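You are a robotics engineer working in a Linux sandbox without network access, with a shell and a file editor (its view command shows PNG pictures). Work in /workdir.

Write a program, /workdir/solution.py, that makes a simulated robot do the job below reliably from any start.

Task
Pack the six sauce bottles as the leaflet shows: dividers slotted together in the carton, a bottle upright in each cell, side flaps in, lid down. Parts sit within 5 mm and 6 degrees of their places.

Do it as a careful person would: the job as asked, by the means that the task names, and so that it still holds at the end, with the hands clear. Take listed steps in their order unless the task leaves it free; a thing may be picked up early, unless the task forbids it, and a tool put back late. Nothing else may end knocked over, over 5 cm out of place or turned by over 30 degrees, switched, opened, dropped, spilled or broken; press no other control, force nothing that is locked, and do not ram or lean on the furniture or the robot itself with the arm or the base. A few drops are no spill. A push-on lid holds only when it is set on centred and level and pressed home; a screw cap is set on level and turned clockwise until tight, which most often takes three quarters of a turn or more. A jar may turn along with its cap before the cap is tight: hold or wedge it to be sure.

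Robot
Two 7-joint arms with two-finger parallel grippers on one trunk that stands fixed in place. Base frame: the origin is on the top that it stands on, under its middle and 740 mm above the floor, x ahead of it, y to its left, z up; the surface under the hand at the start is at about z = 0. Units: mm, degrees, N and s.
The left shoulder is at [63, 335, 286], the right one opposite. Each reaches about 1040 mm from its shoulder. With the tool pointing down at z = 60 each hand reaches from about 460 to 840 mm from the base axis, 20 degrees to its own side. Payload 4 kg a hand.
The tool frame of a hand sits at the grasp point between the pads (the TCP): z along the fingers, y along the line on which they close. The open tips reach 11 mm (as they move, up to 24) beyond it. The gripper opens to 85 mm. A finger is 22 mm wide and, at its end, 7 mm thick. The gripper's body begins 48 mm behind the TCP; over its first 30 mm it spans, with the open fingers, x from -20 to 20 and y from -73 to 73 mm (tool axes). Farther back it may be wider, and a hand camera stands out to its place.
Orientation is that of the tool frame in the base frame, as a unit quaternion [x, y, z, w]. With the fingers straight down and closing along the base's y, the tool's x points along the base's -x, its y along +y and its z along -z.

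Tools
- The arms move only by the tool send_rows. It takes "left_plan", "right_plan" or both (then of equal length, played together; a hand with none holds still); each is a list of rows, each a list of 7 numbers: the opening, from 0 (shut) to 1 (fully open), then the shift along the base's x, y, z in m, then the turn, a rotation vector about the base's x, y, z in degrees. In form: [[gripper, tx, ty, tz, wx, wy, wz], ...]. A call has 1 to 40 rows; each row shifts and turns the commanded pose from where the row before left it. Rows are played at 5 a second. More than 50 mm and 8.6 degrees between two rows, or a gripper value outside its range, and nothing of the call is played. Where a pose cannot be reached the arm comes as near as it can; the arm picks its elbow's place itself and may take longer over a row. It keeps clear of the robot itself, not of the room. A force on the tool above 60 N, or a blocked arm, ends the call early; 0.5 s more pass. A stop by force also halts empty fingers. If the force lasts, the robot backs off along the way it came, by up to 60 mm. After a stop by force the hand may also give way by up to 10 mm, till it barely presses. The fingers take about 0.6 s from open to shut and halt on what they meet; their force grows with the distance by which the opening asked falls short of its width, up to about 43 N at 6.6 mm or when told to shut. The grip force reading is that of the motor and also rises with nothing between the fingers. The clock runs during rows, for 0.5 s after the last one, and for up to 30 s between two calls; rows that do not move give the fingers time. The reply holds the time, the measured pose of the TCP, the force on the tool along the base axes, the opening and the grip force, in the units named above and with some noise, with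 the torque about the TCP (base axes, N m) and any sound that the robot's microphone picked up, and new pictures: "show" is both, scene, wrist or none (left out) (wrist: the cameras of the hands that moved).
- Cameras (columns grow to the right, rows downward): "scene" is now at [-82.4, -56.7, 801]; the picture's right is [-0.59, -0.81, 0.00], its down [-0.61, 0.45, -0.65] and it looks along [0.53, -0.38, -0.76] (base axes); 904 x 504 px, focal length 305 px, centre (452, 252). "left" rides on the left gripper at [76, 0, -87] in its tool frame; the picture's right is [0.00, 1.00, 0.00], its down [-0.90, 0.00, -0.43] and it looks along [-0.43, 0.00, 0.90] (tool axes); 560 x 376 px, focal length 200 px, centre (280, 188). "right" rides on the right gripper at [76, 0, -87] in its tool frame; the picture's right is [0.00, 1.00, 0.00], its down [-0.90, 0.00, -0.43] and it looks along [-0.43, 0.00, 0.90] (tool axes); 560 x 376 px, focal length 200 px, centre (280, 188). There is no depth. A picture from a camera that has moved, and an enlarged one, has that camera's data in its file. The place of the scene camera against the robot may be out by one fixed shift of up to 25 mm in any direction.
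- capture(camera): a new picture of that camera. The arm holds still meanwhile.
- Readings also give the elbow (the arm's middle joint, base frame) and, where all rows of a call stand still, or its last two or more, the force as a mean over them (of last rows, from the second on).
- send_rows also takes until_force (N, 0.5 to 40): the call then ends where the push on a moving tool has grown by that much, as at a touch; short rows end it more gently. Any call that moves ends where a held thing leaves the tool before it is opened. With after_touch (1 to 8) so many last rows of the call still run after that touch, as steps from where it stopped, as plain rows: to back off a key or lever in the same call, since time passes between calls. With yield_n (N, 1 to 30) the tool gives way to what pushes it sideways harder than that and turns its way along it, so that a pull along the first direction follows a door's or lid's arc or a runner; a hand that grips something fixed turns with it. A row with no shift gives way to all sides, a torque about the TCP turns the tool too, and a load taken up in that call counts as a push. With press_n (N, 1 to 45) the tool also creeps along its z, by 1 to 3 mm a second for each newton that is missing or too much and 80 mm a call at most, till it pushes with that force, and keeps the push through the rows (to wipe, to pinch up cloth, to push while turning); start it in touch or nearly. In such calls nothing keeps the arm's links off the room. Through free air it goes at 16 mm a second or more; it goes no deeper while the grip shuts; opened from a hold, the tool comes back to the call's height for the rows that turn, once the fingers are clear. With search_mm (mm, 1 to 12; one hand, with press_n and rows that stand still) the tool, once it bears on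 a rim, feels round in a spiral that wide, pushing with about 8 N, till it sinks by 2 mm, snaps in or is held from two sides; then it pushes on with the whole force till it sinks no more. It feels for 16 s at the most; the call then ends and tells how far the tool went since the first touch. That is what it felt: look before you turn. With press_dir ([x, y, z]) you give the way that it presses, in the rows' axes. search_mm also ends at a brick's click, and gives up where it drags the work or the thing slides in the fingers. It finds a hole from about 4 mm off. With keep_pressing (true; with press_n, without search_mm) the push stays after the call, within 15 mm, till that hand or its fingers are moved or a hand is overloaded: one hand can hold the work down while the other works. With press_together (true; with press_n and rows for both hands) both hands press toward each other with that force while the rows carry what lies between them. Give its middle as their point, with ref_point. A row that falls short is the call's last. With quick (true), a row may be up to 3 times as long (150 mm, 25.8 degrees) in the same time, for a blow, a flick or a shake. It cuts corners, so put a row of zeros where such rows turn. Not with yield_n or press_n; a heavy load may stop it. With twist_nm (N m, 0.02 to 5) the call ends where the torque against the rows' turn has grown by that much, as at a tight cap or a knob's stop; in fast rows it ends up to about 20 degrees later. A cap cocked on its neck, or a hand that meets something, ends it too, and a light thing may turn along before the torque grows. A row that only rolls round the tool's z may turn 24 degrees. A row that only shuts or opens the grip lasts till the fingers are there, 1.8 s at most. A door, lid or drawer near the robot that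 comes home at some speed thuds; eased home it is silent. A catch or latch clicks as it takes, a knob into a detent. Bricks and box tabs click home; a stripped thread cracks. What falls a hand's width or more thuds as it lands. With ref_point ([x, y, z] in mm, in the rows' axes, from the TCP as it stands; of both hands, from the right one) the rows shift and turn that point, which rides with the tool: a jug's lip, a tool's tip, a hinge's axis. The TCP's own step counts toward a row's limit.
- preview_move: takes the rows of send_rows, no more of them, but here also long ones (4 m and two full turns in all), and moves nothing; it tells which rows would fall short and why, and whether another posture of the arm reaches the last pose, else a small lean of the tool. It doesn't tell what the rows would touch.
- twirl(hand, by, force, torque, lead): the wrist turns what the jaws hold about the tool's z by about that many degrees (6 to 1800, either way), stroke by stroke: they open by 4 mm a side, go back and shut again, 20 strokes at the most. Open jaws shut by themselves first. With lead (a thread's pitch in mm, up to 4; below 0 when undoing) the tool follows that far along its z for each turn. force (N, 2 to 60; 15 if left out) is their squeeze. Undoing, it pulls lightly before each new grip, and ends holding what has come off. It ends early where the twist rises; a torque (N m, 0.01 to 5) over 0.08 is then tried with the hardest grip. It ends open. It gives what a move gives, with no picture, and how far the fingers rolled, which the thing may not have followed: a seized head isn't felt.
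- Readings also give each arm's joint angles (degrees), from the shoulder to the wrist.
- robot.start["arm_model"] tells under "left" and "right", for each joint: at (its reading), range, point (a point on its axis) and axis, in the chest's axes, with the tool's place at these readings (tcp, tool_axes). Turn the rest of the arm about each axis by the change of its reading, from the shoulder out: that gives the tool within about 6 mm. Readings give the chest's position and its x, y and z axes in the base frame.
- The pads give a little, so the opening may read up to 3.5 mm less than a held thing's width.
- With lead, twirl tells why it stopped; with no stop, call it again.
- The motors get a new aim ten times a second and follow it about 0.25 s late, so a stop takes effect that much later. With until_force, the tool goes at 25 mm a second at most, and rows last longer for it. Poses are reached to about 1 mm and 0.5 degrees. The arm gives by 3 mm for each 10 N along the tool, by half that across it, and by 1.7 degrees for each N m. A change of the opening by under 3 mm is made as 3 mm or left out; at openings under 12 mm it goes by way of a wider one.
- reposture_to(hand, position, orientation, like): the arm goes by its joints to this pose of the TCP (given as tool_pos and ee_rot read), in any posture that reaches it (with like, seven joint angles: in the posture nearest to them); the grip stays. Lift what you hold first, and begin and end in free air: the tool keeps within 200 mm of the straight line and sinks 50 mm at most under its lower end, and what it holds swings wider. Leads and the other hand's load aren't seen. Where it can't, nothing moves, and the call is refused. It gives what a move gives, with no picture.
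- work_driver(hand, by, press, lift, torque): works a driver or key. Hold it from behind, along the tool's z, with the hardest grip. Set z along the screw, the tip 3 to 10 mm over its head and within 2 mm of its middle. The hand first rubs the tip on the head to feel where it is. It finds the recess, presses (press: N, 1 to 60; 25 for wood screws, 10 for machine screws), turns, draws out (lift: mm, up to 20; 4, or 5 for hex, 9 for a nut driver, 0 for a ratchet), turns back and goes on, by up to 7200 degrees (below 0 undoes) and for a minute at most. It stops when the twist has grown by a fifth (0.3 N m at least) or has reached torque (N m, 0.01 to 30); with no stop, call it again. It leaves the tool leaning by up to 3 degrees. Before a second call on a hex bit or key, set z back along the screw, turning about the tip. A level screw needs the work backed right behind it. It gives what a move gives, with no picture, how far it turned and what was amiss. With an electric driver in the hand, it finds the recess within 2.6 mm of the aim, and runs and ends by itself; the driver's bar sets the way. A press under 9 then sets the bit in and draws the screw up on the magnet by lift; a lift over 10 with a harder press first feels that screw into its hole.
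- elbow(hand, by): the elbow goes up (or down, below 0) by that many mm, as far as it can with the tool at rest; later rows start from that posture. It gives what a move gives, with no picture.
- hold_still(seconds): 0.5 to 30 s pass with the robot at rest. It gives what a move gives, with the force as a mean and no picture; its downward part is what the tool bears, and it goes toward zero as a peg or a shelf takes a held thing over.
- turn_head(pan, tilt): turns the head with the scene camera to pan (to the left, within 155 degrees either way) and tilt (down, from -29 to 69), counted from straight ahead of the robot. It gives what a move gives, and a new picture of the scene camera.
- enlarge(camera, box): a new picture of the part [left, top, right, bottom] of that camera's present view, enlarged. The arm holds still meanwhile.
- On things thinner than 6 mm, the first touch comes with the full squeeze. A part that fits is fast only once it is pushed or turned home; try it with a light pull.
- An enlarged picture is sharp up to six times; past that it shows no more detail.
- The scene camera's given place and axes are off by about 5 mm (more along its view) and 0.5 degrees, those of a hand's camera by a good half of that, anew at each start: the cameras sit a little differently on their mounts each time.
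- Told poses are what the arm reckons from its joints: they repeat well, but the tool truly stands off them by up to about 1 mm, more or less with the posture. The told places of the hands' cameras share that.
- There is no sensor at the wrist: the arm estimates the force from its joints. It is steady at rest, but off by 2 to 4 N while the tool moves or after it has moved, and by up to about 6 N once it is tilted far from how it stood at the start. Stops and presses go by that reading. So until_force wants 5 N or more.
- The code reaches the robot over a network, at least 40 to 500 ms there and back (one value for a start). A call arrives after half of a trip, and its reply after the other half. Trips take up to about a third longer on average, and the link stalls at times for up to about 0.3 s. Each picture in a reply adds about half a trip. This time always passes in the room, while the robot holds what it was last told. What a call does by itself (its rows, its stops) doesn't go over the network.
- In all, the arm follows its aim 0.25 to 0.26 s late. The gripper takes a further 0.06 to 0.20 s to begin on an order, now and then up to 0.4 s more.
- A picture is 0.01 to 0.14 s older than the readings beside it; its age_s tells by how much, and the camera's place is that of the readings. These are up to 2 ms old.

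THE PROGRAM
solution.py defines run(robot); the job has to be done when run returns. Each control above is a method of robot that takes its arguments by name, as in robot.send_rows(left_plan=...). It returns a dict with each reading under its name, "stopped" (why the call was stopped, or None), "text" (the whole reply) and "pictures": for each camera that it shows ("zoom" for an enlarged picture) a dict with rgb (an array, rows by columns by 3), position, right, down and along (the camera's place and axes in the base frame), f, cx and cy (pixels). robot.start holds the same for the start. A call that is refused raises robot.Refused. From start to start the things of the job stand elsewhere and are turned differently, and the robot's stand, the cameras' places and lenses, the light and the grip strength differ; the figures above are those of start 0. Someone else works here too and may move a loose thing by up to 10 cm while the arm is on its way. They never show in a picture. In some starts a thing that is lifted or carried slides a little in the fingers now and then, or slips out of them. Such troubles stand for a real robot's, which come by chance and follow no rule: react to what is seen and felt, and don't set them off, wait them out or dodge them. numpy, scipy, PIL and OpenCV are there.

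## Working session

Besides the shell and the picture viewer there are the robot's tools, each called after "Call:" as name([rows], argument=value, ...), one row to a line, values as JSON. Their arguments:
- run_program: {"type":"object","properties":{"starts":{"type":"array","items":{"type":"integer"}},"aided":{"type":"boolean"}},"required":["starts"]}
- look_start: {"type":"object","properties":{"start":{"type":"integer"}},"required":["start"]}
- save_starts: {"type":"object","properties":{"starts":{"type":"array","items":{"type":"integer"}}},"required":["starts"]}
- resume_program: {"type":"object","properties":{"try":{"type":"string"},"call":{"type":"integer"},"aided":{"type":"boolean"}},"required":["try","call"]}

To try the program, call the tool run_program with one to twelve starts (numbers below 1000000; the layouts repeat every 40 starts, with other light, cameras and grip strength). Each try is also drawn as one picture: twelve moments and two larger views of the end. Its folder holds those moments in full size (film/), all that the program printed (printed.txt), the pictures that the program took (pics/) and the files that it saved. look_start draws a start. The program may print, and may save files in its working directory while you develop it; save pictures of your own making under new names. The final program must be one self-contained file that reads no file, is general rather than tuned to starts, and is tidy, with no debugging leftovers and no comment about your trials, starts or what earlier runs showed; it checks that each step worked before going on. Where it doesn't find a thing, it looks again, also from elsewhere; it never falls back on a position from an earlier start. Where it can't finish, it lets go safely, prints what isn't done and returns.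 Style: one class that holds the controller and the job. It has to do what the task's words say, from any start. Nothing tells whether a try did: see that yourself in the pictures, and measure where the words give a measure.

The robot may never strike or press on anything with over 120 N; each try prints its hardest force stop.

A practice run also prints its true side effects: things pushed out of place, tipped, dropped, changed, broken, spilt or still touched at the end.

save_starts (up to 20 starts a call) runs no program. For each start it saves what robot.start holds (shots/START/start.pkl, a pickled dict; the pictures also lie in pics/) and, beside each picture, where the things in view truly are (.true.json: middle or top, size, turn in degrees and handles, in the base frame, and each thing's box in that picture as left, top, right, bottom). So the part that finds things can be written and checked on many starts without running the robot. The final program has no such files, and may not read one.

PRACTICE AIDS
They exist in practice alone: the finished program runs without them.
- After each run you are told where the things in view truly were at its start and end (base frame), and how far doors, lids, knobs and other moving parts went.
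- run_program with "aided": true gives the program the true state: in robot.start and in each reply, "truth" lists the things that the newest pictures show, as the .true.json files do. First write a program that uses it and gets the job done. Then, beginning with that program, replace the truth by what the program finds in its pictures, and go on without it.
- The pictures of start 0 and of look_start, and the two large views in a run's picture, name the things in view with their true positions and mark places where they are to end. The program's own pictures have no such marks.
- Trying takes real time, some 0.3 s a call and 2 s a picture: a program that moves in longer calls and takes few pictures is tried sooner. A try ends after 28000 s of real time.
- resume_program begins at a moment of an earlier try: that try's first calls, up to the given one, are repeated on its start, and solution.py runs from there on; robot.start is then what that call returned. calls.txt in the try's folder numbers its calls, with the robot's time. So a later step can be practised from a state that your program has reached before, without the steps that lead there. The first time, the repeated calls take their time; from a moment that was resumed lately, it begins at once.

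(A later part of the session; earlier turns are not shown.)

View /workdir/dev/o.png

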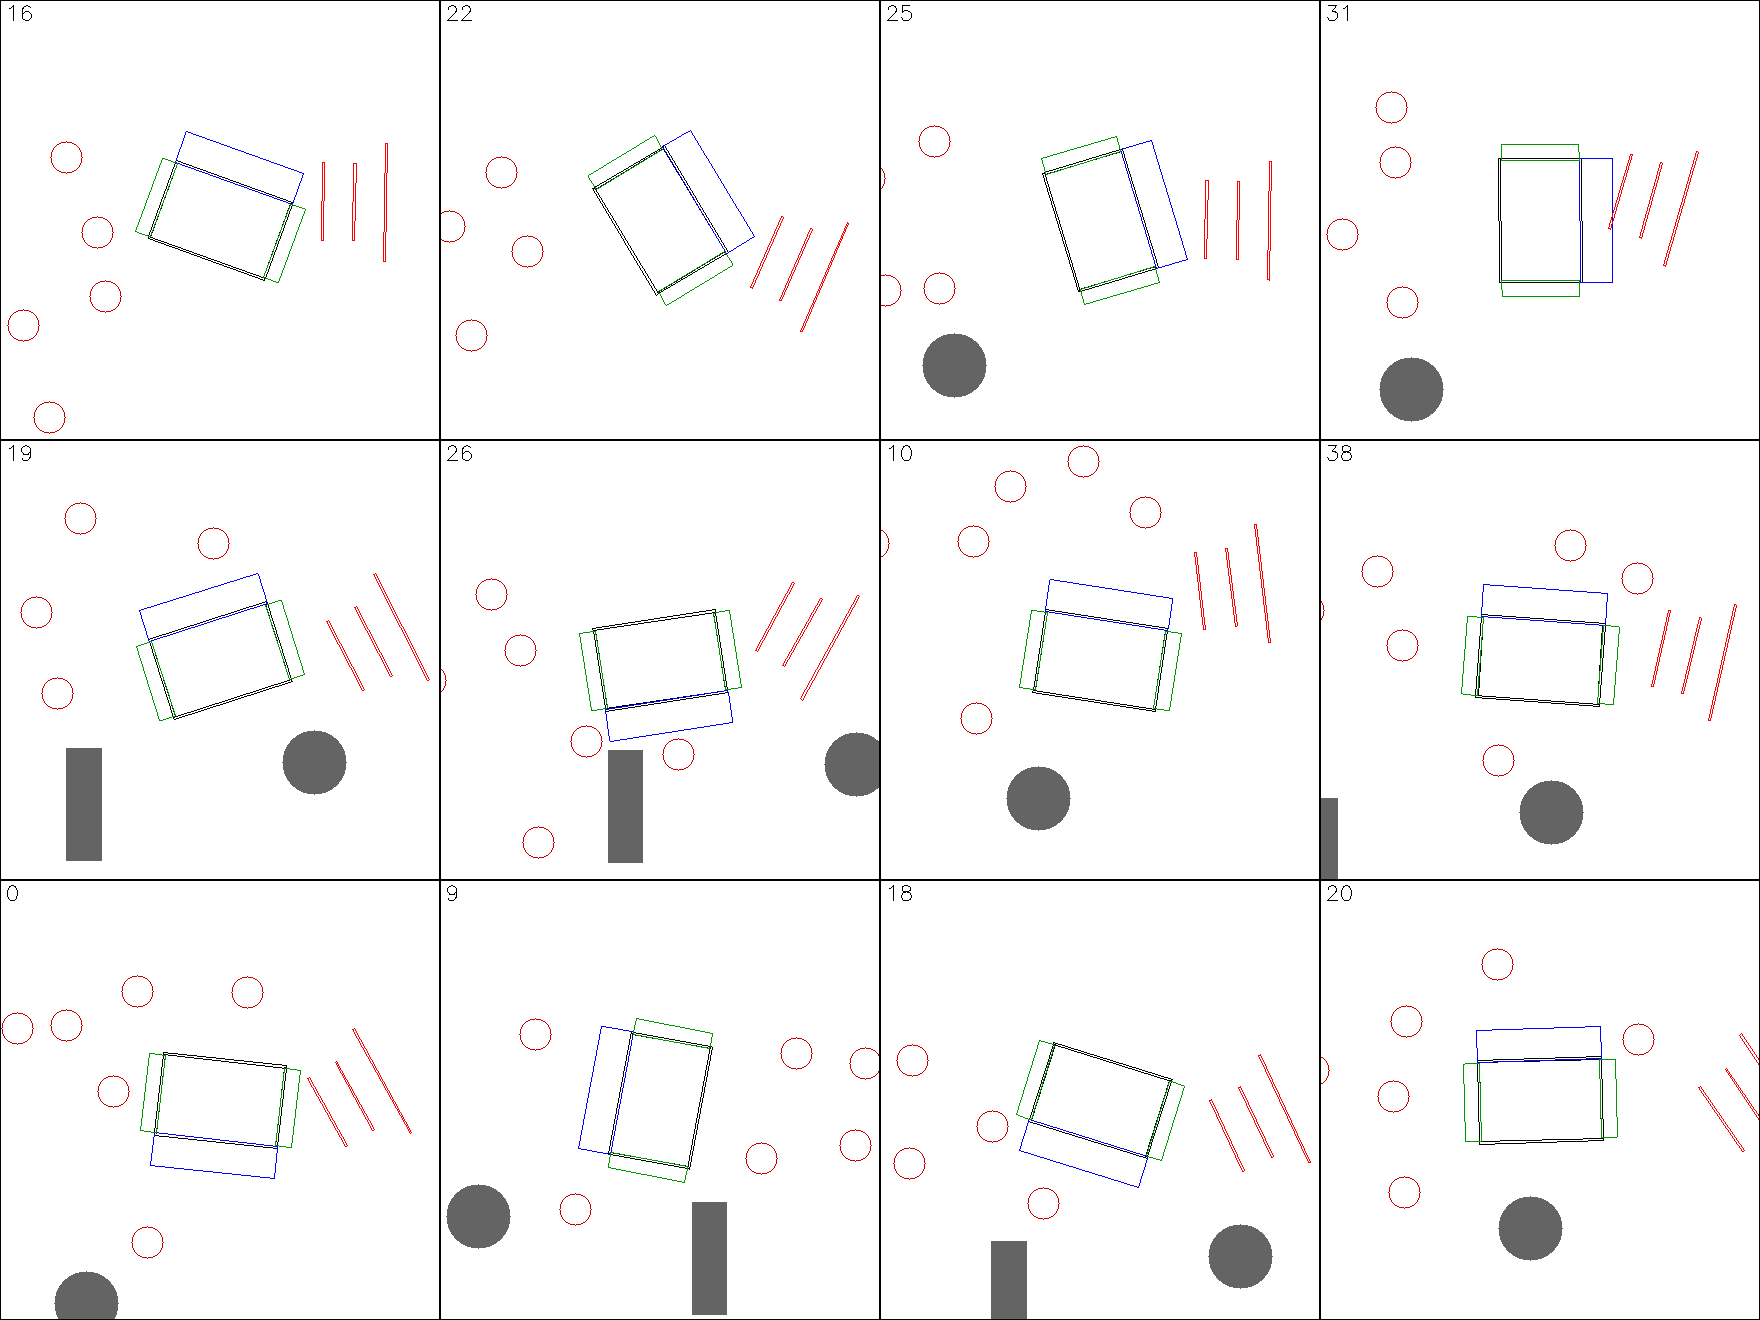

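```bash
cd /workdir; ls; ls dev runs; wc -l dev/*.py; cat dev/p1.py
```

```text
dev
pics
runs
shots
solution.py
start0
dev:
aid1.py
base.py
kin.py
layouts.py
m0.png
m12.png
m18.png
m24.png
m30.png
m36.png
m6.png
mont.py
o.png
o2.png
o3.png
p1.py
plantest.py
plot.py
sheet.py
t.py
tab.py

runs:
002_start1
004_start0
005_start4
006_start35
007_start35
008_start35
009_start35
010_start35
011_start35
012_start35
013_start35
014_start35
015_start35
016_start35
017_start35
018_start35
019_start35
   55 dev/aid1.py
   36 dev/base.py
   81 dev/kin.py
   23 dev/layouts.py
   11 dev/mont.py
  402 dev/p1.py
   31 dev/plantest.py
   23 dev/plot.py
   15 dev/sheet.py
   66 dev/t.py
   18 dev/tab.py
  761 total
import itertools

import cv2
import numpy as np
from scipy.spatial.transform import Rotation

SIDE = {"right": 1, "left": -1}
UPPER_ARM, FOREARM, WRIST, JAWS, TIP = 421.0, 314.0, 309.5, 85.0, 24.0
JOINT_LOW = np.array([-170, -100, 20, -150, 10, -200])
JOINT_HIGH = np.array([95, 120, 144, 150, 116, 200])
DOWN = np.diag([1.0, -1.0, -1.0, 1.0])
CRUISE = 250.0
CELLS = [(-58, 29), (58, 29), (0, 29), (-58, -29), (58, -29), (0, -29)]
# length, place in the rest, seat (x, yaw)
DIVIDERS = [(169.0, 45.0, 0.0, 0.0), (111.0, 0.0, -29.0, 90.0), (111.0, -45.0, 29.0, 90.0)]


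class BottlePacker:
    def __init__(self, robot):
        self.robot = robot
        self.reading = robot.start
        self.opening = dict.fromkeys(SIDE, JAWS)
        chest = np.array(robot.start["chest position"])
        self.shoulder = {hand: chest + [*robot.start["arm_model"][hand]["point"][0][:2], 0] for hand in SIDE}
        self.hand = "right"
        self.carton = None
        self.rest = None
        self.seated = []
        self.filled = []
        self.bottles = []

    @staticmethod
    def frame(x=0, y=0, z=0, rz=0, ry=0, rx=0):
        pose = np.eye(4)
        pose[:3, :3] = Rotation.from_euler("ZYX", [rz, ry, rx], degrees=True).as_matrix()
        pose[:3, 3] = x, y, z
        return pose

    def above(self, pose, height):
        return self.frame(z=height) @ pose

    def standing(self, state):
        return self.frame(state[0], state[1], 0, state[2])

    # ---- shapes
    def lid_frame(self, state, angle):
        return self.standing(state) @ self.frame(0, 58, 115.5, rx=90 - angle)

    def carton_boxes(self, state):
        base = self.standing(state)
        boxes = [(base @ self.frame(y=58 * side, z=57), (88.5, 1.5, 57)) for side in (-1, 1)]
        boxes += [(base @ self.frame(x=87 * side, z=55.5), (1.5, 56.5, 55.5)) for side in (-1, 1)]
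        boxes.append((self.lid_frame(state, state[3]) @ self.frame(z=58), (88.5, 1.5, 58)))
        for side, angle in zip((-1, 1), state[4:6]):
            flap = base @ self.frame(87 * side, 0, 112.5, ry=side * (angle - 90))
            boxes.append((flap @ self.frame(z=21.5), (1.5, 55.5, 21.5)))
        for index in self.seated:
            boxes.append((self.divider_seat(state, index), (DIVIDERS[index][0] / 2, 1.5, 42)))
        for x, y in self.filled:
            boxes += self.bottle_boxes(base @ self.frame(x, y, 3))
        return boxes

    def bottle_boxes(self, foot):
        return [(foot @ self.frame(z=35), (22, 22, 35)), (foot @ self.frame(z=87), (12, 12, 17))]

    def divider_seat(self, state, index):
        return self.standing(state) @ self.frame(DIVIDERS[index][2], 0, 45, DIVIDERS[index][3])

    def divider_stand(self, state, index):
        return self.standing(state) @ self.frame(0, DIVIDERS[index][1], 50)

    @staticmethod
    def hand_boxes(width):
        half = width / 2
        spans = np.array([(-11, 11, half + 7, -14, 24), (-7.5, 7.5, half + 13, -17, 17), (-14, 14, half + 16, -38, -15),
                          (-11, 11, half + 35, -34, -20), (-11, 11, 45 + 0.75 * half, -50, -34),
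                          (-13, 13, 62 + half / 4, -96, -50), (-20, 20, half + 18, -85, -38), (-54, 97, 15, -130, -80),
                          (-38, 38, 38, -130, -96), (-42, 77, 46, -175, -130), (-42, 42, 42, -350, -175)])
        return spans[:, [0, 2, 3]] * [1, -1, 1], spans[:, [1, 2, 4]]

    def obstacles(self, bottles=()):
        boxes = self.carton_boxes(self.carton)
        boxes += [(self.frame(z=105), (85, 32, 15)), (self.frame(z=115, ry=-14) @ self.frame(z=250), (32, 32, 250))]
        for spot in bottles:
            boxes += self.bottle_boxes(self.frame(*spot))
        clouds = []
        for pose, half in boxes:
            axes = [np.linspace(-h, h, int(h / max(3, min(half) / 4)) + 1) if h > 3 else [0.0] for h in half]
            clouds.append(np.stack(np.meshgrid(*axes), -1).reshape(-1, 3) @ pose[:3, :3].T + pose[:3, 3])
        angle, height = (grid.ravel() for grid in np.meshgrid(np.arange(0, 6.2, 0.4), np.arange(60, 700, 25)))
        ring = np.stack([np.cos(angle), np.sin(angle)], -1)
        clouds += [np.c_[shoulder[:2] + 72 * ring, height] for shoulder in self.shoulder.values()]
        cloud = np.concatenate(clouds)
        return cloud[cloud[:, 2] > 55]

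    # ---- planning
    def posture(self, hand, poses):
        wrist = poses[..., :3, 3] - WRIST * poses[..., :3, 2] - self.shoulder[hand]
        azimuth = np.arctan2(wrist[..., 1], wrist[..., 0])
        out = np.hypot(wrist[..., 0], wrist[..., 1])
        bend = ((wrist ** 2).sum(-1) - UPPER_ARM ** 2 - FOREARM ** 2) / (2 * UPPER_ARM * FOREARM)
        elbow = np.arccos(np.clip(bend, -1, 1))
        lean = np.arctan2(out, wrist[..., 2]) - np.arctan2(FOREARM * np.sin(elbow), UPPER_ARM + FOREARM * np.cos(elbow))
        forearm = Rotation.from_euler("ZY", np.stack([azimuth, lean + elbow], -1)).as_matrix()
        local = np.swapaxes(forearm, -1, -2) @ poses[..., :3, :3]
        roll = np.arctan2(local[..., 1, 2], local[..., 0, 2])
        pitch = np.arccos(np.clip(local[..., 2, 2], -1, 1))
        spin = np.arctan2(-local[..., 2, 1], local[..., 2, 0])
        side = SIDE[hand]
        return np.degrees(np.stack([side * azimuth, lean, elbow, -side * roll, pitch, -side * spin], -1))

    def slack(self, hand, poses):
        joints = self.posture(hand, np.array(poses))
        joints[:, -1] = np.unwrap(joints[:, -1], period=360)
        return np.minimum(joints - JOINT_LOW, JOINT_HIGH - joints).min()

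    def room(self, poses, width, cloud):
        low, high = self.hand_boxes(width)
        least = 30.0
        for pose in poses:
            local = (cloud - pose[:3, 3]) @ pose[:3, :3]
            local = local[(np.abs(local[:, :2]) < (126, 100)).all(1), None]
            gaps = np.maximum(low - local, local - high).max(-1)
            gaps[:, :2] += 5
            least = gaps.min(initial=least)
        return least

    def merit(self, hand, poses, width, cloud):
        slack = self.slack(hand, poses)
        if slack < 0:
            return slack - 100
        room = self.room(poses, width, cloud)
        return min(slack * 3, room, 8) + min(slack, room, 30) / 30

    def best(self, hand, poses, width, cloud, heights=(0, 45, 90, 140)):
        merits = [self.merit(hand, [self.above(pose, h) for h in heights], width, cloud)
                  - abs(self.posture(hand, pose)[-1]) / 200 for pose in poses]
        return max(merits), int(np.argmax(merits))

    # ---- motion
    def tool(self):
        pose = self.frame(*self.reading[self.hand + "_tool_pos"])
        pose[:3, :3] = Rotation.from_quat(self.reading[self.hand + "_ee_rot"]).as_matrix()
        return pose

    def width(self):
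        return self.reading[self.hand + "_width"]

    def move(self, *poses, start=None, opening=None, speed=220, rest=0, **options):
        if opening is not None:
            self.opening[self.hand] = opening
        grip = self.opening[self.hand] / JAWS
        rows = []
        for a, b in itertools.pairwise([self.tool() if start is None else start, *poses]):
            shift = b[:3, 3] - a[:3, 3]
            turn = Rotation.from_matrix(b[:3, :3] @ a[:3, :3].T).as_rotvec(degrees=True)
            count = int(max(np.linalg.norm(shift) * 5 / speed, np.linalg.norm(turn) / 8.5)) + 1
            rows += [[grip, *(shift / count / 1000).tolist(), *(turn / count).tolist()]] * count
        rows += [[grip] + [0.0] * 6] * rest
        for first in range(0, len(rows), 40):
            self.reading = self.robot.send_rows(**{self.hand + "_plan": rows[first:first + 40]}, **options)
            if self.reading["stopped"] or "out of reach" in self.reading["text"]:
                return False
        return True

    def reposture(self, pose):
        self.reading = self.robot.reposture_to(
            hand=self.hand, position=pose[:3, 3].tolist(), like=np.insert(self.posture(self.hand, pose), 2, 0).tolist(),
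            orientation=Rotation.from_matrix(pose[:3, :3]).as_quat().tolist())

    def raised(self, pose, height):
        for rise in np.arange(height - pose[2, 3], 0, -10):
            if self.slack(self.hand, [self.above(pose, rise)]) > 0:
                return self.above(pose, rise)
        return pose

    def travel(self, goal, hanging=TIP, **options):
        ends = np.array([self.raised(pose, CRUISE + hanging) for pose in (self.tool(), goal)])
        joints = self.posture(self.hand, ends) * SIDE[self.hand]
        wrists = ends[:, :3, 3] - WRIST * ends[:, :3, 2] - self.shoulder[self.hand]
        polar = np.c_[np.radians(joints[:, 0]), np.hypot(*wrists.T[:2]), wrists[:, 2]]
        yaw = np.diff(joints[:, 0] + joints[:, -1])[0]
        tilt = Rotation.from_matrix((ends[0].T @ self.frame(rz=-yaw) @ ends[1])[:3, :3]).as_rotvec()
        length = np.linalg.norm(np.diff(polar, axis=0) * [polar[:, 1].max(), 1, 1])
        path = [ends[0]]
        for share in np.linspace(0, 1, int(max(length / 40, abs(yaw) / 8)) + 2)[1:]:
            azimuth, out, height = polar[0] + share * (polar[1] - polar[0])
            pose = self.frame(rz=share * yaw) @ ends[0]
            pose[:3, :3] = pose[:3, :3] @ Rotation.from_rotvec(share * tilt).as_matrix()
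            pose[:3, 3] = self.shoulder[self.hand] + [out * np.cos(azimuth), out * np.sin(azimuth), height] + WRIST * pose[:3, 2]
            path.append(pose)
        return self.move(*path, goal, rest=1, **options)

    def station(self, azimuth, out=400, height=500, tilt=12):
        base = self.frame(*self.shoulder[self.hand][:2], height, SIDE[self.hand] * azimuth)
        return base @ self.frame(out) @ DOWN @ self.frame(ry=tilt)

    def use(self, hand):
        if hand != self.hand:
            self.travel(self.station(-55, 330))
            self.hand = hand

    def viewpoint(self, target, heading, height):
        """tool pose whose camera is over the target"""
        for turn, tilt in itertools.product((0, 20, -20, 40, -40, 90, -90, 180), (0, 10, -10, 20, -20)):
            pose = (self.frame(*target, heading + turn) @ DOWN @ self.frame(ry=tilt)
                    @ self.frame(0.15 * height - 76, 0, 87 - height))
            if self.slack(self.hand, [pose]) > 0:
                return pose
        raise RuntimeError("no place to look from")

    # ---- job
    def run(self):
        for self.hand, azimuth in (("left", -55), ("right", 40)):
            self.move(self.above(self.tool(), max(0, 350 - self.tool()[2, 3])))
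            self.reposture(self.station(azimuth))
        self.survey()
        self.calibrate()
        for index in range(3):
            self.pack_divider(index)
        while len(self.filled) < 6:
            self.pack_bottle()
        self.use("right")
        for side in (-1, 1):
            self.fold_flap(side)
        self.close_lid()
        self.travel(self.station(-20))

    def survey(self):
        self.snap("survey", "scene")
        for azimuth in (40, -5, -50):
            self.travel(self.station(azimuth))
            self.snap("survey")
        self.find_all()

    def calibrate(self):
        radial = np.degrees(np.arctan2(*(self.carton[:2] - self.shoulder[self.hand][:2])[::-1]))
        for turn in (-110, 0, 110):
            self.travel(self.viewpoint((*self.carton[:2], 114), radial + turn, 280))
            self.see_carton("calib")

    def plan_divider(self, index):
        cloud = self.obstacles(self.bottles)
        flips = [self.frame(), self.frame(rz=180)]
        stands = [self.divider_stand(self.rest, index) @ flip for flip in flips]
        seats = [self.divider_seat(self.carton, index) @ flip for flip in flips]
        plans = []
        for tilt, offset in itertools.product(range(-32, 33, 8), (-20, 20) if index else (0, -52, 52)):
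            grasp = self.frame(offset, 0, 31) @ DOWN @ self.frame(ry=tilt) @ self.frame(z=-11)
            pick, stand = self.best(self.hand, [pose @ grasp for pose in stands], 26, cloud)
            place, seat = self.best(self.hand, [pose @ grasp for pose in seats], 13, cloud)
            plans.append((pick + place - abs(tilt) / 8 - abs(offset) / 12, min(pick, place), flips[stand], flips[seat], grasp, tilt, offset))
        return max(plans, key=lambda plan: plan[0])

    def pack_divider(self, index):
        _, room, pick_flip, seat_flip, grasp, *info = self.plan_divider(index)
        self.note("divider", index, round(room, 1), info)
        pick = self.divider_stand(self.rest, index) @ pick_flip @ grasp
        self.travel(self.raised(pick, CRUISE + TIP), opening=JAWS)
        self.see_rest("rest_high")
        self.move(self.above(self.divider_stand(self.rest, index) @ pick_flip @ grasp, 75), rest=2)
        self.see_rest("rest_low")
        stand = self.divider_stand(self.rest, index) @ pick_flip
        self.move(self.above(stand @ grasp, 40), opening=26, speed=60)
        self.move(stand @ grasp, speed=25, until_force=8)
        self.move(opening=0, rest=3)
        grasp = np.linalg.inv(stand) @ self.tool()
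        grasp = self.frame(grasp[0, 3], 0, grasp[2, 3]) @ DOWN @ self.frame(ry=np.degrees(np.arcsin(grasp[0, 2])))
        self.move(self.above(self.tool(), 40), speed=60)
        seat = self.divider_seat(self.carton, index) @ seat_flip
        self.travel(self.raised(seat @ grasp, CRUISE + 90), hanging=90)
        self.see_carton("div_high")
        seat = self.divider_seat(self.carton, index) @ seat_flip
        self.move(self.above(seat @ grasp, 160), rest=2)
        self.see_carton("div_low")
        seat = self.divider_seat(self.carton, index) @ seat_flip
        skew = seat @ self.frame(rz=10) @ grasp
        self.move(self.above(skew, 122), speed=60)
        self.move(self.above(skew, 102), self.above(seat @ grasp, 92), speed=25, until_force=8)
        self.move(self.above(seat @ grasp, -4), speed=25, until_force=8)
        self.note("seated at", (self.tool() - seat @ grasp)[:3, 3].round(1))
        self.move(opening=14, rest=3)
        self.move(self.raised(self.tool(), CRUISE + TIP), rest=1)
        self.seated.append(index)
        self.see_carton("div_after")

    def plan_bottle(self, spot):
        cloud = self.obstacles([other for other in self.bottles if other is not spot])
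        headings = [self.frame(rz=heading) for heading in range(0, 360, 15)]
        free = [cell for cell in CELLS if cell not in self.filled]
        plans = []
        for tilt, hand in itertools.product((0, -10, 10, -20, 20, -28, 28, -36), SIDE):
            grasp = self.frame(z=96) @ DOWN @ self.frame(ry=tilt) @ self.frame(z=-14)
            pick, heading = self.best(hand, [self.frame(*spot) @ turn @ grasp for turn in headings], 46, cloud)
            for cell in free if pick > 0 else ():
                foot = self.standing(self.carton) @ self.frame(*cell, 3)
                place, seat = self.best(hand, [foot @ turn @ grasp for turn in headings], 34, cloud, (0, 60))
                plans.append((min(pick, place) - abs(tilt) / 20 - (hand == "left") * 3.5, hand, cell, headings[heading], headings[seat], grasp, tilt))
                if min(pick, place) > 5 and hand == "right":
                    return plans[-1]
        return max(plans, key=lambda plan: plan[0])

    def pack_bottle(self):
        spot = min(self.bottles, key=lambda spot: min(np.linalg.norm(spot - at[:2]) for at in self.shoulder.values()))
        room, hand, cell, pick_turn, seat_turn, grasp, tilt = self.plan_bottle(spot)
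        self.note("bottle", spot, round(room, 1), hand, cell, tilt)
        self.use(hand)
        self.bottles = [other for other in self.bottles if other is not spot]
        self.travel(self.raised(self.frame(*spot) @ pick_turn @ grasp, CRUISE + TIP), opening=JAWS)
        spot = self.see_bottle(spot, "bot_high")
        self.move(self.above(self.frame(*spot) @ pick_turn @ grasp, 50), opening=46, rest=2)
        spot = self.see_bottle(spot, "bot_low")
        self.move(self.above(self.frame(*spot) @ pick_turn @ grasp, 28), speed=60)
        self.move(self.frame(*spot) @ pick_turn @ grasp, speed=25, until_force=8)
        self.move(opening=0, rest=3)
        seat = self.standing(self.carton) @ self.frame(*cell, 3) @ seat_turn
        self.travel(self.raised(seat @ grasp, CRUISE + 108), hanging=108)
        self.see_carton("bot_over")
        if self.width() < 15:
            raise RuntimeError("lost")
        seat = self.standing(self.carton) @ self.frame(*cell, 3) @ seat_turn
        self.move(self.above(seat @ grasp, 135))
        self.move(self.above(seat @ grasp, -4), speed=25, until_force=8)
        self.note("seated at", (self.tool() - seat @ grasp)[:3, 3].round(1))
        self.move(opening=34, rest=3)
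        self.move(self.raised(self.tool(), CRUISE + TIP), rest=1)
        self.filled.append(cell)
        self.see_carton("bot_after")

    def fold_flap(self, side):
        base = self.standing(self.carton)
        radial = np.degrees(np.arctan2(*(base @ [side * 70, 0, 0, 1] - [*self.shoulder[self.hand], 0])[1::-1]))
        cloud = self.obstacles()
        cloud = cloud[cloud[:, 2] > 158]
        plans = []
        for lean, heading in itertools.product((0, 8, 16, 24, 32), range(0, 360, 90)):
            attitude = self.frame(rz=radial, ry=lean) @ self.frame(rz=self.carton[2] + heading - radial) @ DOWN
            corner = np.abs(attitude[2, :2]) @ (11, 7)
            path = [self.frame(*(base @ [side * x, -10, z + corner, 1])[:3]) @ attitude @ self.frame(z=-TIP)
                    for x, z in ((135, 175), (135, 137), (85, 137), (68, 131), (62, 114))]
            plans.append((self.merit(self.hand, path, 0, cloud) - lean / 8 - heading % 180 / 90
                          - abs(self.posture(self.hand, path[0])[-1]) / 200, path, lean, heading))
        merit, path, *info = max(plans, key=lambda plan: plan[0])
        self.note("flap", round(merit, 1), info)
        self.travel(self.raised(path[0], CRUISE + TIP), opening=0)
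        self.see_carton("flap_before")
        self.move(path[0])
        self.move(*path[1:-1], speed=50)
        self.move(path[-1], speed=25, until_force=10)
        self.reading = self.robot.hold_still(seconds=8)
        self.note("held")
        self.move(self.above(self.tool(), 20), speed=20)
        self.move(self.raised(self.tool(), CRUISE + TIP), rest=1)
        self.see_carton("flap_after")

    def lid_path(self, heading, swing, lean, offset):
        def held(angle):
            return (self.lid_frame(self.carton, angle) @ self.frame(offset, 0, 104, ry=swing)
                    @ self.frame(rz=heading) @ DOWN)

        def pushing(angle):
            attitude = self.frame(rz=self.carton[2], rx=-lean * (1 - angle / 60)) @ self.frame(ry=swing)
            touch = self.lid_frame(self.carton, angle) @ [offset, 1.5, 100, 1]
            return (self.frame(*touch[:3]) @ attitude @ self.frame(-11 * np.sign(swing), -20, 21, heading) @ DOWN)
        return held, pushing

    def close_lid(self):
        cloud = self.obstacles()
        cloud = cloud[np.linalg.norm(cloud[:, :2] - self.carton[:2], axis=1) > 140]
        plans = []
        for choice in itertools.product((0, 180), (0, -15, 15, -30, 30), (0, 20), (0, -45, 45)):
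            held, pushing = self.lid_path(*choice)
            start = held(90)
            start[:3, 3] = held(self.carton[3])[:3, 3]
            path = [self.above(start, 60), start, held(90), held(66), pushing(55), pushing(30), pushing(0)]
            plans.append((self.merit(self.hand, path, 40, cloud) - np.abs(choice[1:]) @ (0.1, 0.05, 0.03)
                          - abs(self.posture(self.hand, start)[-1]) / 200, choice, start))
        merit, choice, start = max(plans, key=lambda plan: plan[0])
        self.note("lid", round(merit, 1), choice)
        held, pushing = self.lid_path(*choice)
        self.travel(self.above(start, 70), opening=50)
        self.see_carton("lid_before")
        self.move(start, speed=60)
        self.move(held(90), opening=14, speed=25)
        self.move(opening=0, rest=4)
        thickness = self.width()
        angle, began = 90, self.reading["t"]
        while angle > 66 and self.reading["t"] < began + 300:
            step = 1 if self.width() < thickness + 1.5 else 0
            self.move(held(angle - step), start=held(angle), rest=1 if step else 10)
            angle -= step
            self.note("creep", angle, self.width(), self.reading["right_wrist_force"], self.reading["right_moment"])
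        self.move(held(66) @ self.frame(y=-5 if choice[0] else 5), opening=14, rest=2)
        self.move(pushing(55), opening=40, speed=50)
        self.note("pushing")
        self.move(*[pushing(angle) for angle in range(45, 0, -10)], speed=50)
        self.move(pushing(-4), speed=10, until_force=10)
        self.reading = self.robot.hold_still(seconds=20)
        self.note("held", (self.tool() - pushing(0))[:3, 3].round(1))
        self.move(*[pushing(angle) for angle in (10, 20, 30, 40)], speed=12)
        self.move(self.raised(self.tool(), CRUISE + TIP), rest=1)
        self.see_carton("lid_after")
```

```bash
cd /workdir; cat dev/aid1.py; cat dev/plantest.py; cat dev/layouts.py; cat dev/plot.py; cat dev/sheet.py
```

```text
import pickle, time
class Spy:
    def __init__(s,robot,o): s.r=robot; s.o=o; s.start=robot.start; s.Refused=robot.Refused; s.n=0
    def __getattr__(s,name):
        def call(**k):
            r=getattr(s.r,name)(**k); s.n+=1; s.o.seen(name,k,r); return r
        return call
class Aided(BottlePacker):
    def __init__(s,robot):
        s.T={}; s.log=[]; s.pics=[]; s.t0=time.time()
        BottlePacker.__init__(s,Spy(robot,s)); s.seen('start',{},robot.start)
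    def seen(s,name,k,r):
        new={}
        for t in r.get('truth',[]): new.setdefault(t['name'],[]).append(t)
        s.T.update(new); s.now=new
        for t in new.get('sauce bottle',[]):
            s.__dict__.setdefault('allb',[])
            if all(np.hypot(*(np.array(t['centre'][:2])-b))>20 for b in s.allb): s.allb.append(np.array(t['centre'][:2]))
        s.log.append((name,k,{a:b for a,b in r.items() if a not in('pictures','arm_model')}))
        if r.get('stopped') and 'until_force' not in k or r.get('heard') or 'out of reach' in r.get('text',''):
            print('  !! call',s.robot.n,r.get('t'),name,r.get('stopped'),r.get('heard'),'REACH' if 'out of reach' in r['text'] else '',r.get(s.hand+'_tool_pos'),r.get(s.hand+'_joint angles'))
    def note(s,*a):
        t=s.T['bottle carton'][0]
        print(s.robot.n,s.reading['t'],*a,'|',t['centre'][:2],t['yaw'],t['tilt'],[v[0]['now'] for k,v in sorted(s.T.items()) if 'now' in v[0]],'q3',s.reading[s.hand+'_joint angles'][2],'rt',round(time.time()-s.t0))
    def snap(s,kind,cam=None):
        r=s.robot.capture(camera=cam or s.hand); p=dict(list(r['pictures'].values())[0])
        p['rgb']=cv2.imencode('.png',p['rgb'])[1]
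        s.pics.append(dict(kind=kind,cam=cam or s.hand,pic=p,truth=r.get('truth'),tool=s.tool(),width=s.width(),seated=list(s.seated),filled=list(s.filled),call=s.robot.n))
    def true_carton(s):
        A=s.T['bottle carton first side flap'][0]; C=s.T['bottle carton second side flap'][0]
        a,c=[np.array(t['pivot'])+t['handles'][0]+t['centre'] for t in (A,C)]
        d=c-a; m=(a+c+s.T['bottle carton'][0]['centre'])/7
        return np.array([m[0],m[1],np.degrees(np.arctan2(d[1],d[0])),s.T['bottle carton lid'][0]['now'],A['now'],C['now']])
    def true_rest(s):
        t=s.T['divider rest'][0]; return np.array([*t['centre'][:2],t['yaw']+90])
    def find_all(s):
        s.carton=s.true_carton(); s.rest=s.true_rest(); s.bottles=list(s.allb); s.note('found',s.carton.round(1),s.rest,len(s.bottles))
        print((s.divider_stand(s.rest,0))[:3,3],s.T['long divider'])
    def see_carton(s,kind):
        s.snap(kind); old=s.carton; s.carton=s.true_carton()
        if np.abs(old-s.carton).max()>1: s.note(kind,'carton moved',(s.carton-old).round(1))
    def see_rest(s,kind):
        s.snap(kind); old=s.rest; s.rest=s.true_rest()
        if np.abs(old-s.rest).max()>1: s.note(kind,'rest moved',s.rest-old)
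    def see_bottle(s,spot,kind):
        s.snap(kind); new=min([np.array(t['centre'][:2]) for t in s.T['sauce bottle']],key=lambda c:np.linalg.norm(c-spot)+1000*any(np.linalg.norm(c-b)<10 for b in s.bottles))
        if np.abs(new-spot).max()>1: s.note(kind,'bottle moved',new-spot)
        return new
def run(robot):
    a=Aided(robot)
    try: a.run()
    except RuntimeError as e: print('ERR',e); a.snap('err','scene')
    finally: pickle.dump((a.pics,a.log),open('data.pkl','wb'))
import sys,pickle,time,numpy as np
sys.path[:0]=['/workdir','/workdir/dev']
from solution import *
from layouts import things
class R:
    Refused=Exception
class P(Aided):
    def move(s,*a,**k): return True
    def travel(s,*a,**k): raise StopIteration
    def note(s,*a): print('  ',*a,end=';')
for n in map(int,sys.argv[1:]) if sys.argv[1:] else range(40):
    r=R(); r.start=pickle.load(open(f'/workdir/shots/{n}/start.pkl','rb')); a=P(r); a.T=things(n); t0=time.time()
    try: a.carton=a.true_carton()
    except KeyError: c=a.T['bottle carton'][0]; a.carton=np.array([*c['centre'][:2],c['yaw'],112,118,118])
    a.bottles=[np.array(t['centre'][:2]) for t in a.T['sauce bottle']]
    print(n,a.carton[:3].round(),end=' ')
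    if 'divider rest' in a.T:
        a.rest=a.true_rest()
        if 'long divider' in a.T: print('Lerr',(a.divider_stand(a.rest,0)[:2,3]-a.T['long divider'][0]['centre'][:2]).round(),end=' ')
        for i in range(3):
            p=a.plan_divider(i); print('D %.0f %d %d;'%(p[1],*p[5:]),end=' '); a.seated.append(i)
    a.seated=[0,1,2]
    while a.bottles:
        spot=min(a.bottles,key=lambda spot:min(np.linalg.norm(spot-at[:2]) for at in a.shoulder.values()))
        try: p=a.plan_bottle(spot); print('B %.0f%s c%d t%d;'%(p[0],p[1][0],CELLS.index(p[2]),p[-1]),end=' '); a.filled.append(p[2])
        except ValueError: print('NONE',spot,end=' ')
        a.bottles=[b for b in a.bottles if b is not spot]
    for f in (lambda:a.fold_flap(-1),lambda:a.fold_flap(1),a.close_lid):
        try: f()
        except StopIteration: pass
    print(' %.0fs'%(time.time()-t0))
import json,glob,pickle,numpy as np
def things(s):
    out=[]
    for f in glob.glob(f'/workdir/shots/{s}/pics/*.true.json'):
        for t in json.load(open(f))['things']:
            if not any(o['name']==t['name'] and o['centre']==t['centre'] for o in out): out.append(t)
    T={}
    for t in out: T.setdefault(t['name'],[]).append(t)
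    return T
if __name__=='__main__':
  for s in range(40):
    T=things(s); st=pickle.load(open(f'/workdir/shots/{s}/start.pkl','rb'))
    L=T.get('leaflet',[None])[0]
    def loc(p):
        a=np.radians(L['yaw']); d=np.array(p[:2])-L['centre'][:2]
        return np.array([d[0]*np.cos(a)+d[1]*np.sin(a),-d[0]*np.sin(a)+d[1]*np.cos(a)])
    def dist(p): return np.linalg.norm(np.maximum(np.abs(loc(p))-[210,96],0))
    txt=''
    if L:
        for k in ('bottle carton','bottle carton lid','long divider','short divider','sauce bottle'):
            if k in T:
                t=min(T[k],key=lambda t:dist(t['centre'])); txt+=' %s %d%s'%(k[-6:],dist(t['centre']),loc(t['centre']).round() if dist(t['centre'])<130 else '')
    print(s,'L',np.round(st['left_tool_pos']),'R',np.round(st['right_tool_pos']),'nb',len(T.get('sauce bottle',[])),L and (L['centre'][:2],L['yaw']),txt)
import sys,pickle,time,numpy as np,cv2
sys.path[:0]=['/workdir','/workdir/dev']
from solution import *
from layouts import things
class R: Refused=Exception
ims=[]
for n in map(int,sys.argv[1:]):
    r=R(); r.start=pickle.load(open(f'/workdir/shots/{n}/start.pkl','rb')); a=Aided(r); a.T=things(n)
    try: a.carton=a.true_carton()
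    except KeyError: c=a.T['bottle carton'][0]; a.carton=np.array([*c['centre'][:2],c['yaw'],112,118,118])
    im=np.full((440,440,3),255,'u1'); c=a.carton[:2]; k=.7
    P=lambda p:tuple(np.round([220-(p[1]-c[1])*k,220-(p[0]-c[0])*k]).astype(int).tolist())
    bx=a.carton_boxes(a.carton)
    if 'divider rest' in a.T: a.rest=a.true_rest(); bx+=[(a.divider_stand(a.rest,i),(DIVIDERS[i][0]/2,1.5,42)) for i in range(3)]
    for j,(T,h) in enumerate(bx):
        pts=np.array([P(T@[*(np.array(s)*h),1]) for s in itertools.product((-1,1),repeat=3)])
        cv2.polylines(im,[cv2.convexHull(pts)],True,(0,0,0) if j<4 else (255,0,0) if j==4 else (0,150,0) if j<7 else (0,0,255))
    for t in a.T['sauce bottle']: cv2.circle(im,P(t['centre']),int(23.5*k),(0,0,200))
    for s in a.shoulder.values(): cv2.circle(im,P(s),int(46*k),(100,100,100),-1)
    cv2.rectangle(im,P((80,25)),P((-80,-25)),(100,100,100),-1)
    cv2.putText(im,str(n),(5,20),0,.7,(0,0,0)); cv2.rectangle(im,(0,0),(439,439),(0,0,0)); ims.append(im)
while len(ims)%4: ims.append(ims[0]*0)
cv2.imwrite('/workdir/dev/o.png',np.vstack([np.hstack(ims[i:i+4]) for i in range(0,len(ims),4)]))
import sys,cv2,numpy as np,os
out=sys.argv[1]; cols=int(sys.argv[2]); fs=sys.argv[3:]
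ims=[]
for f in fs:
    im=cv2.imread(f)
    if ims and im.shape!=ims[0].shape:
        H,W=ims[0].shape[:2]; k=min(H/im.shape[0],W/im.shape[1]); r=cv2.resize(im,None,fx=k,fy=k,interpolation=cv2.INTER_AREA); im=np.zeros_like(ims[0]); im[:r.shape[0],:r.shape[1]]=r[:H,:W]
    g=float(os.environ.get('G',1))
    if g!=1: im=(255*(im/255.)**g).astype(np.uint8)
    cv2.putText(im,f[-28:-4],(5,15),0,.5,(0,255,255),1); ims.append(im)
while len(ims)%cols: ims.append(np.zeros_like(ims[0]))
M=np.vstack([np.hstack(ims[i:i+cols]) for i in range(0,len(ims),cols)])
k=float(os.environ.get('K',1))
if k!=1: M=cv2.resize(M,None,fx=k,fy=k,interpolation=cv2.INTER_AREA if k<1 else cv2.INTER_CUBIC)
cv2.imwrite(out,M)
```

View /workdir/start0/pics/000_scene.png

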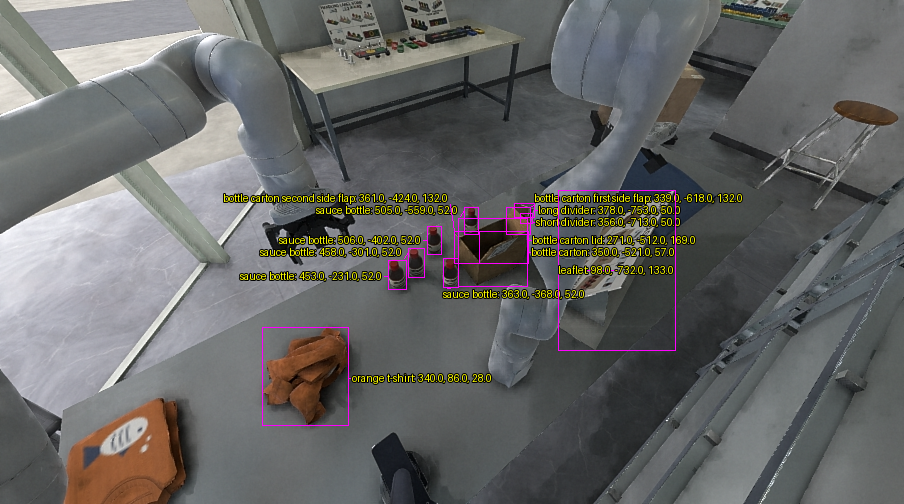

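```bash
cd /workdir; cat dev/p1.py dev/aid1.py > solution.py; python3 dev/plot.py 16 22 25 31 0 2 9 18 19 29 26 3; ls runs/019_start35 runs/019_start35/film | head -40
```

```text
runs/019_start35:
calls.txt
film
film.png
pics
printed.txt
s00_a.pkl
s00_a.png
s01_end.pkl
s01_end.png
solution.py

runs/019_start35/film:
00_461s.png
01_461s.png
02_486s.png
03_486s.png
04_486s.png
05_486s.png
06_514s.png
07_514s.png
08_514s.png
09_514s.png
10_522s.png
11_522s.png
```

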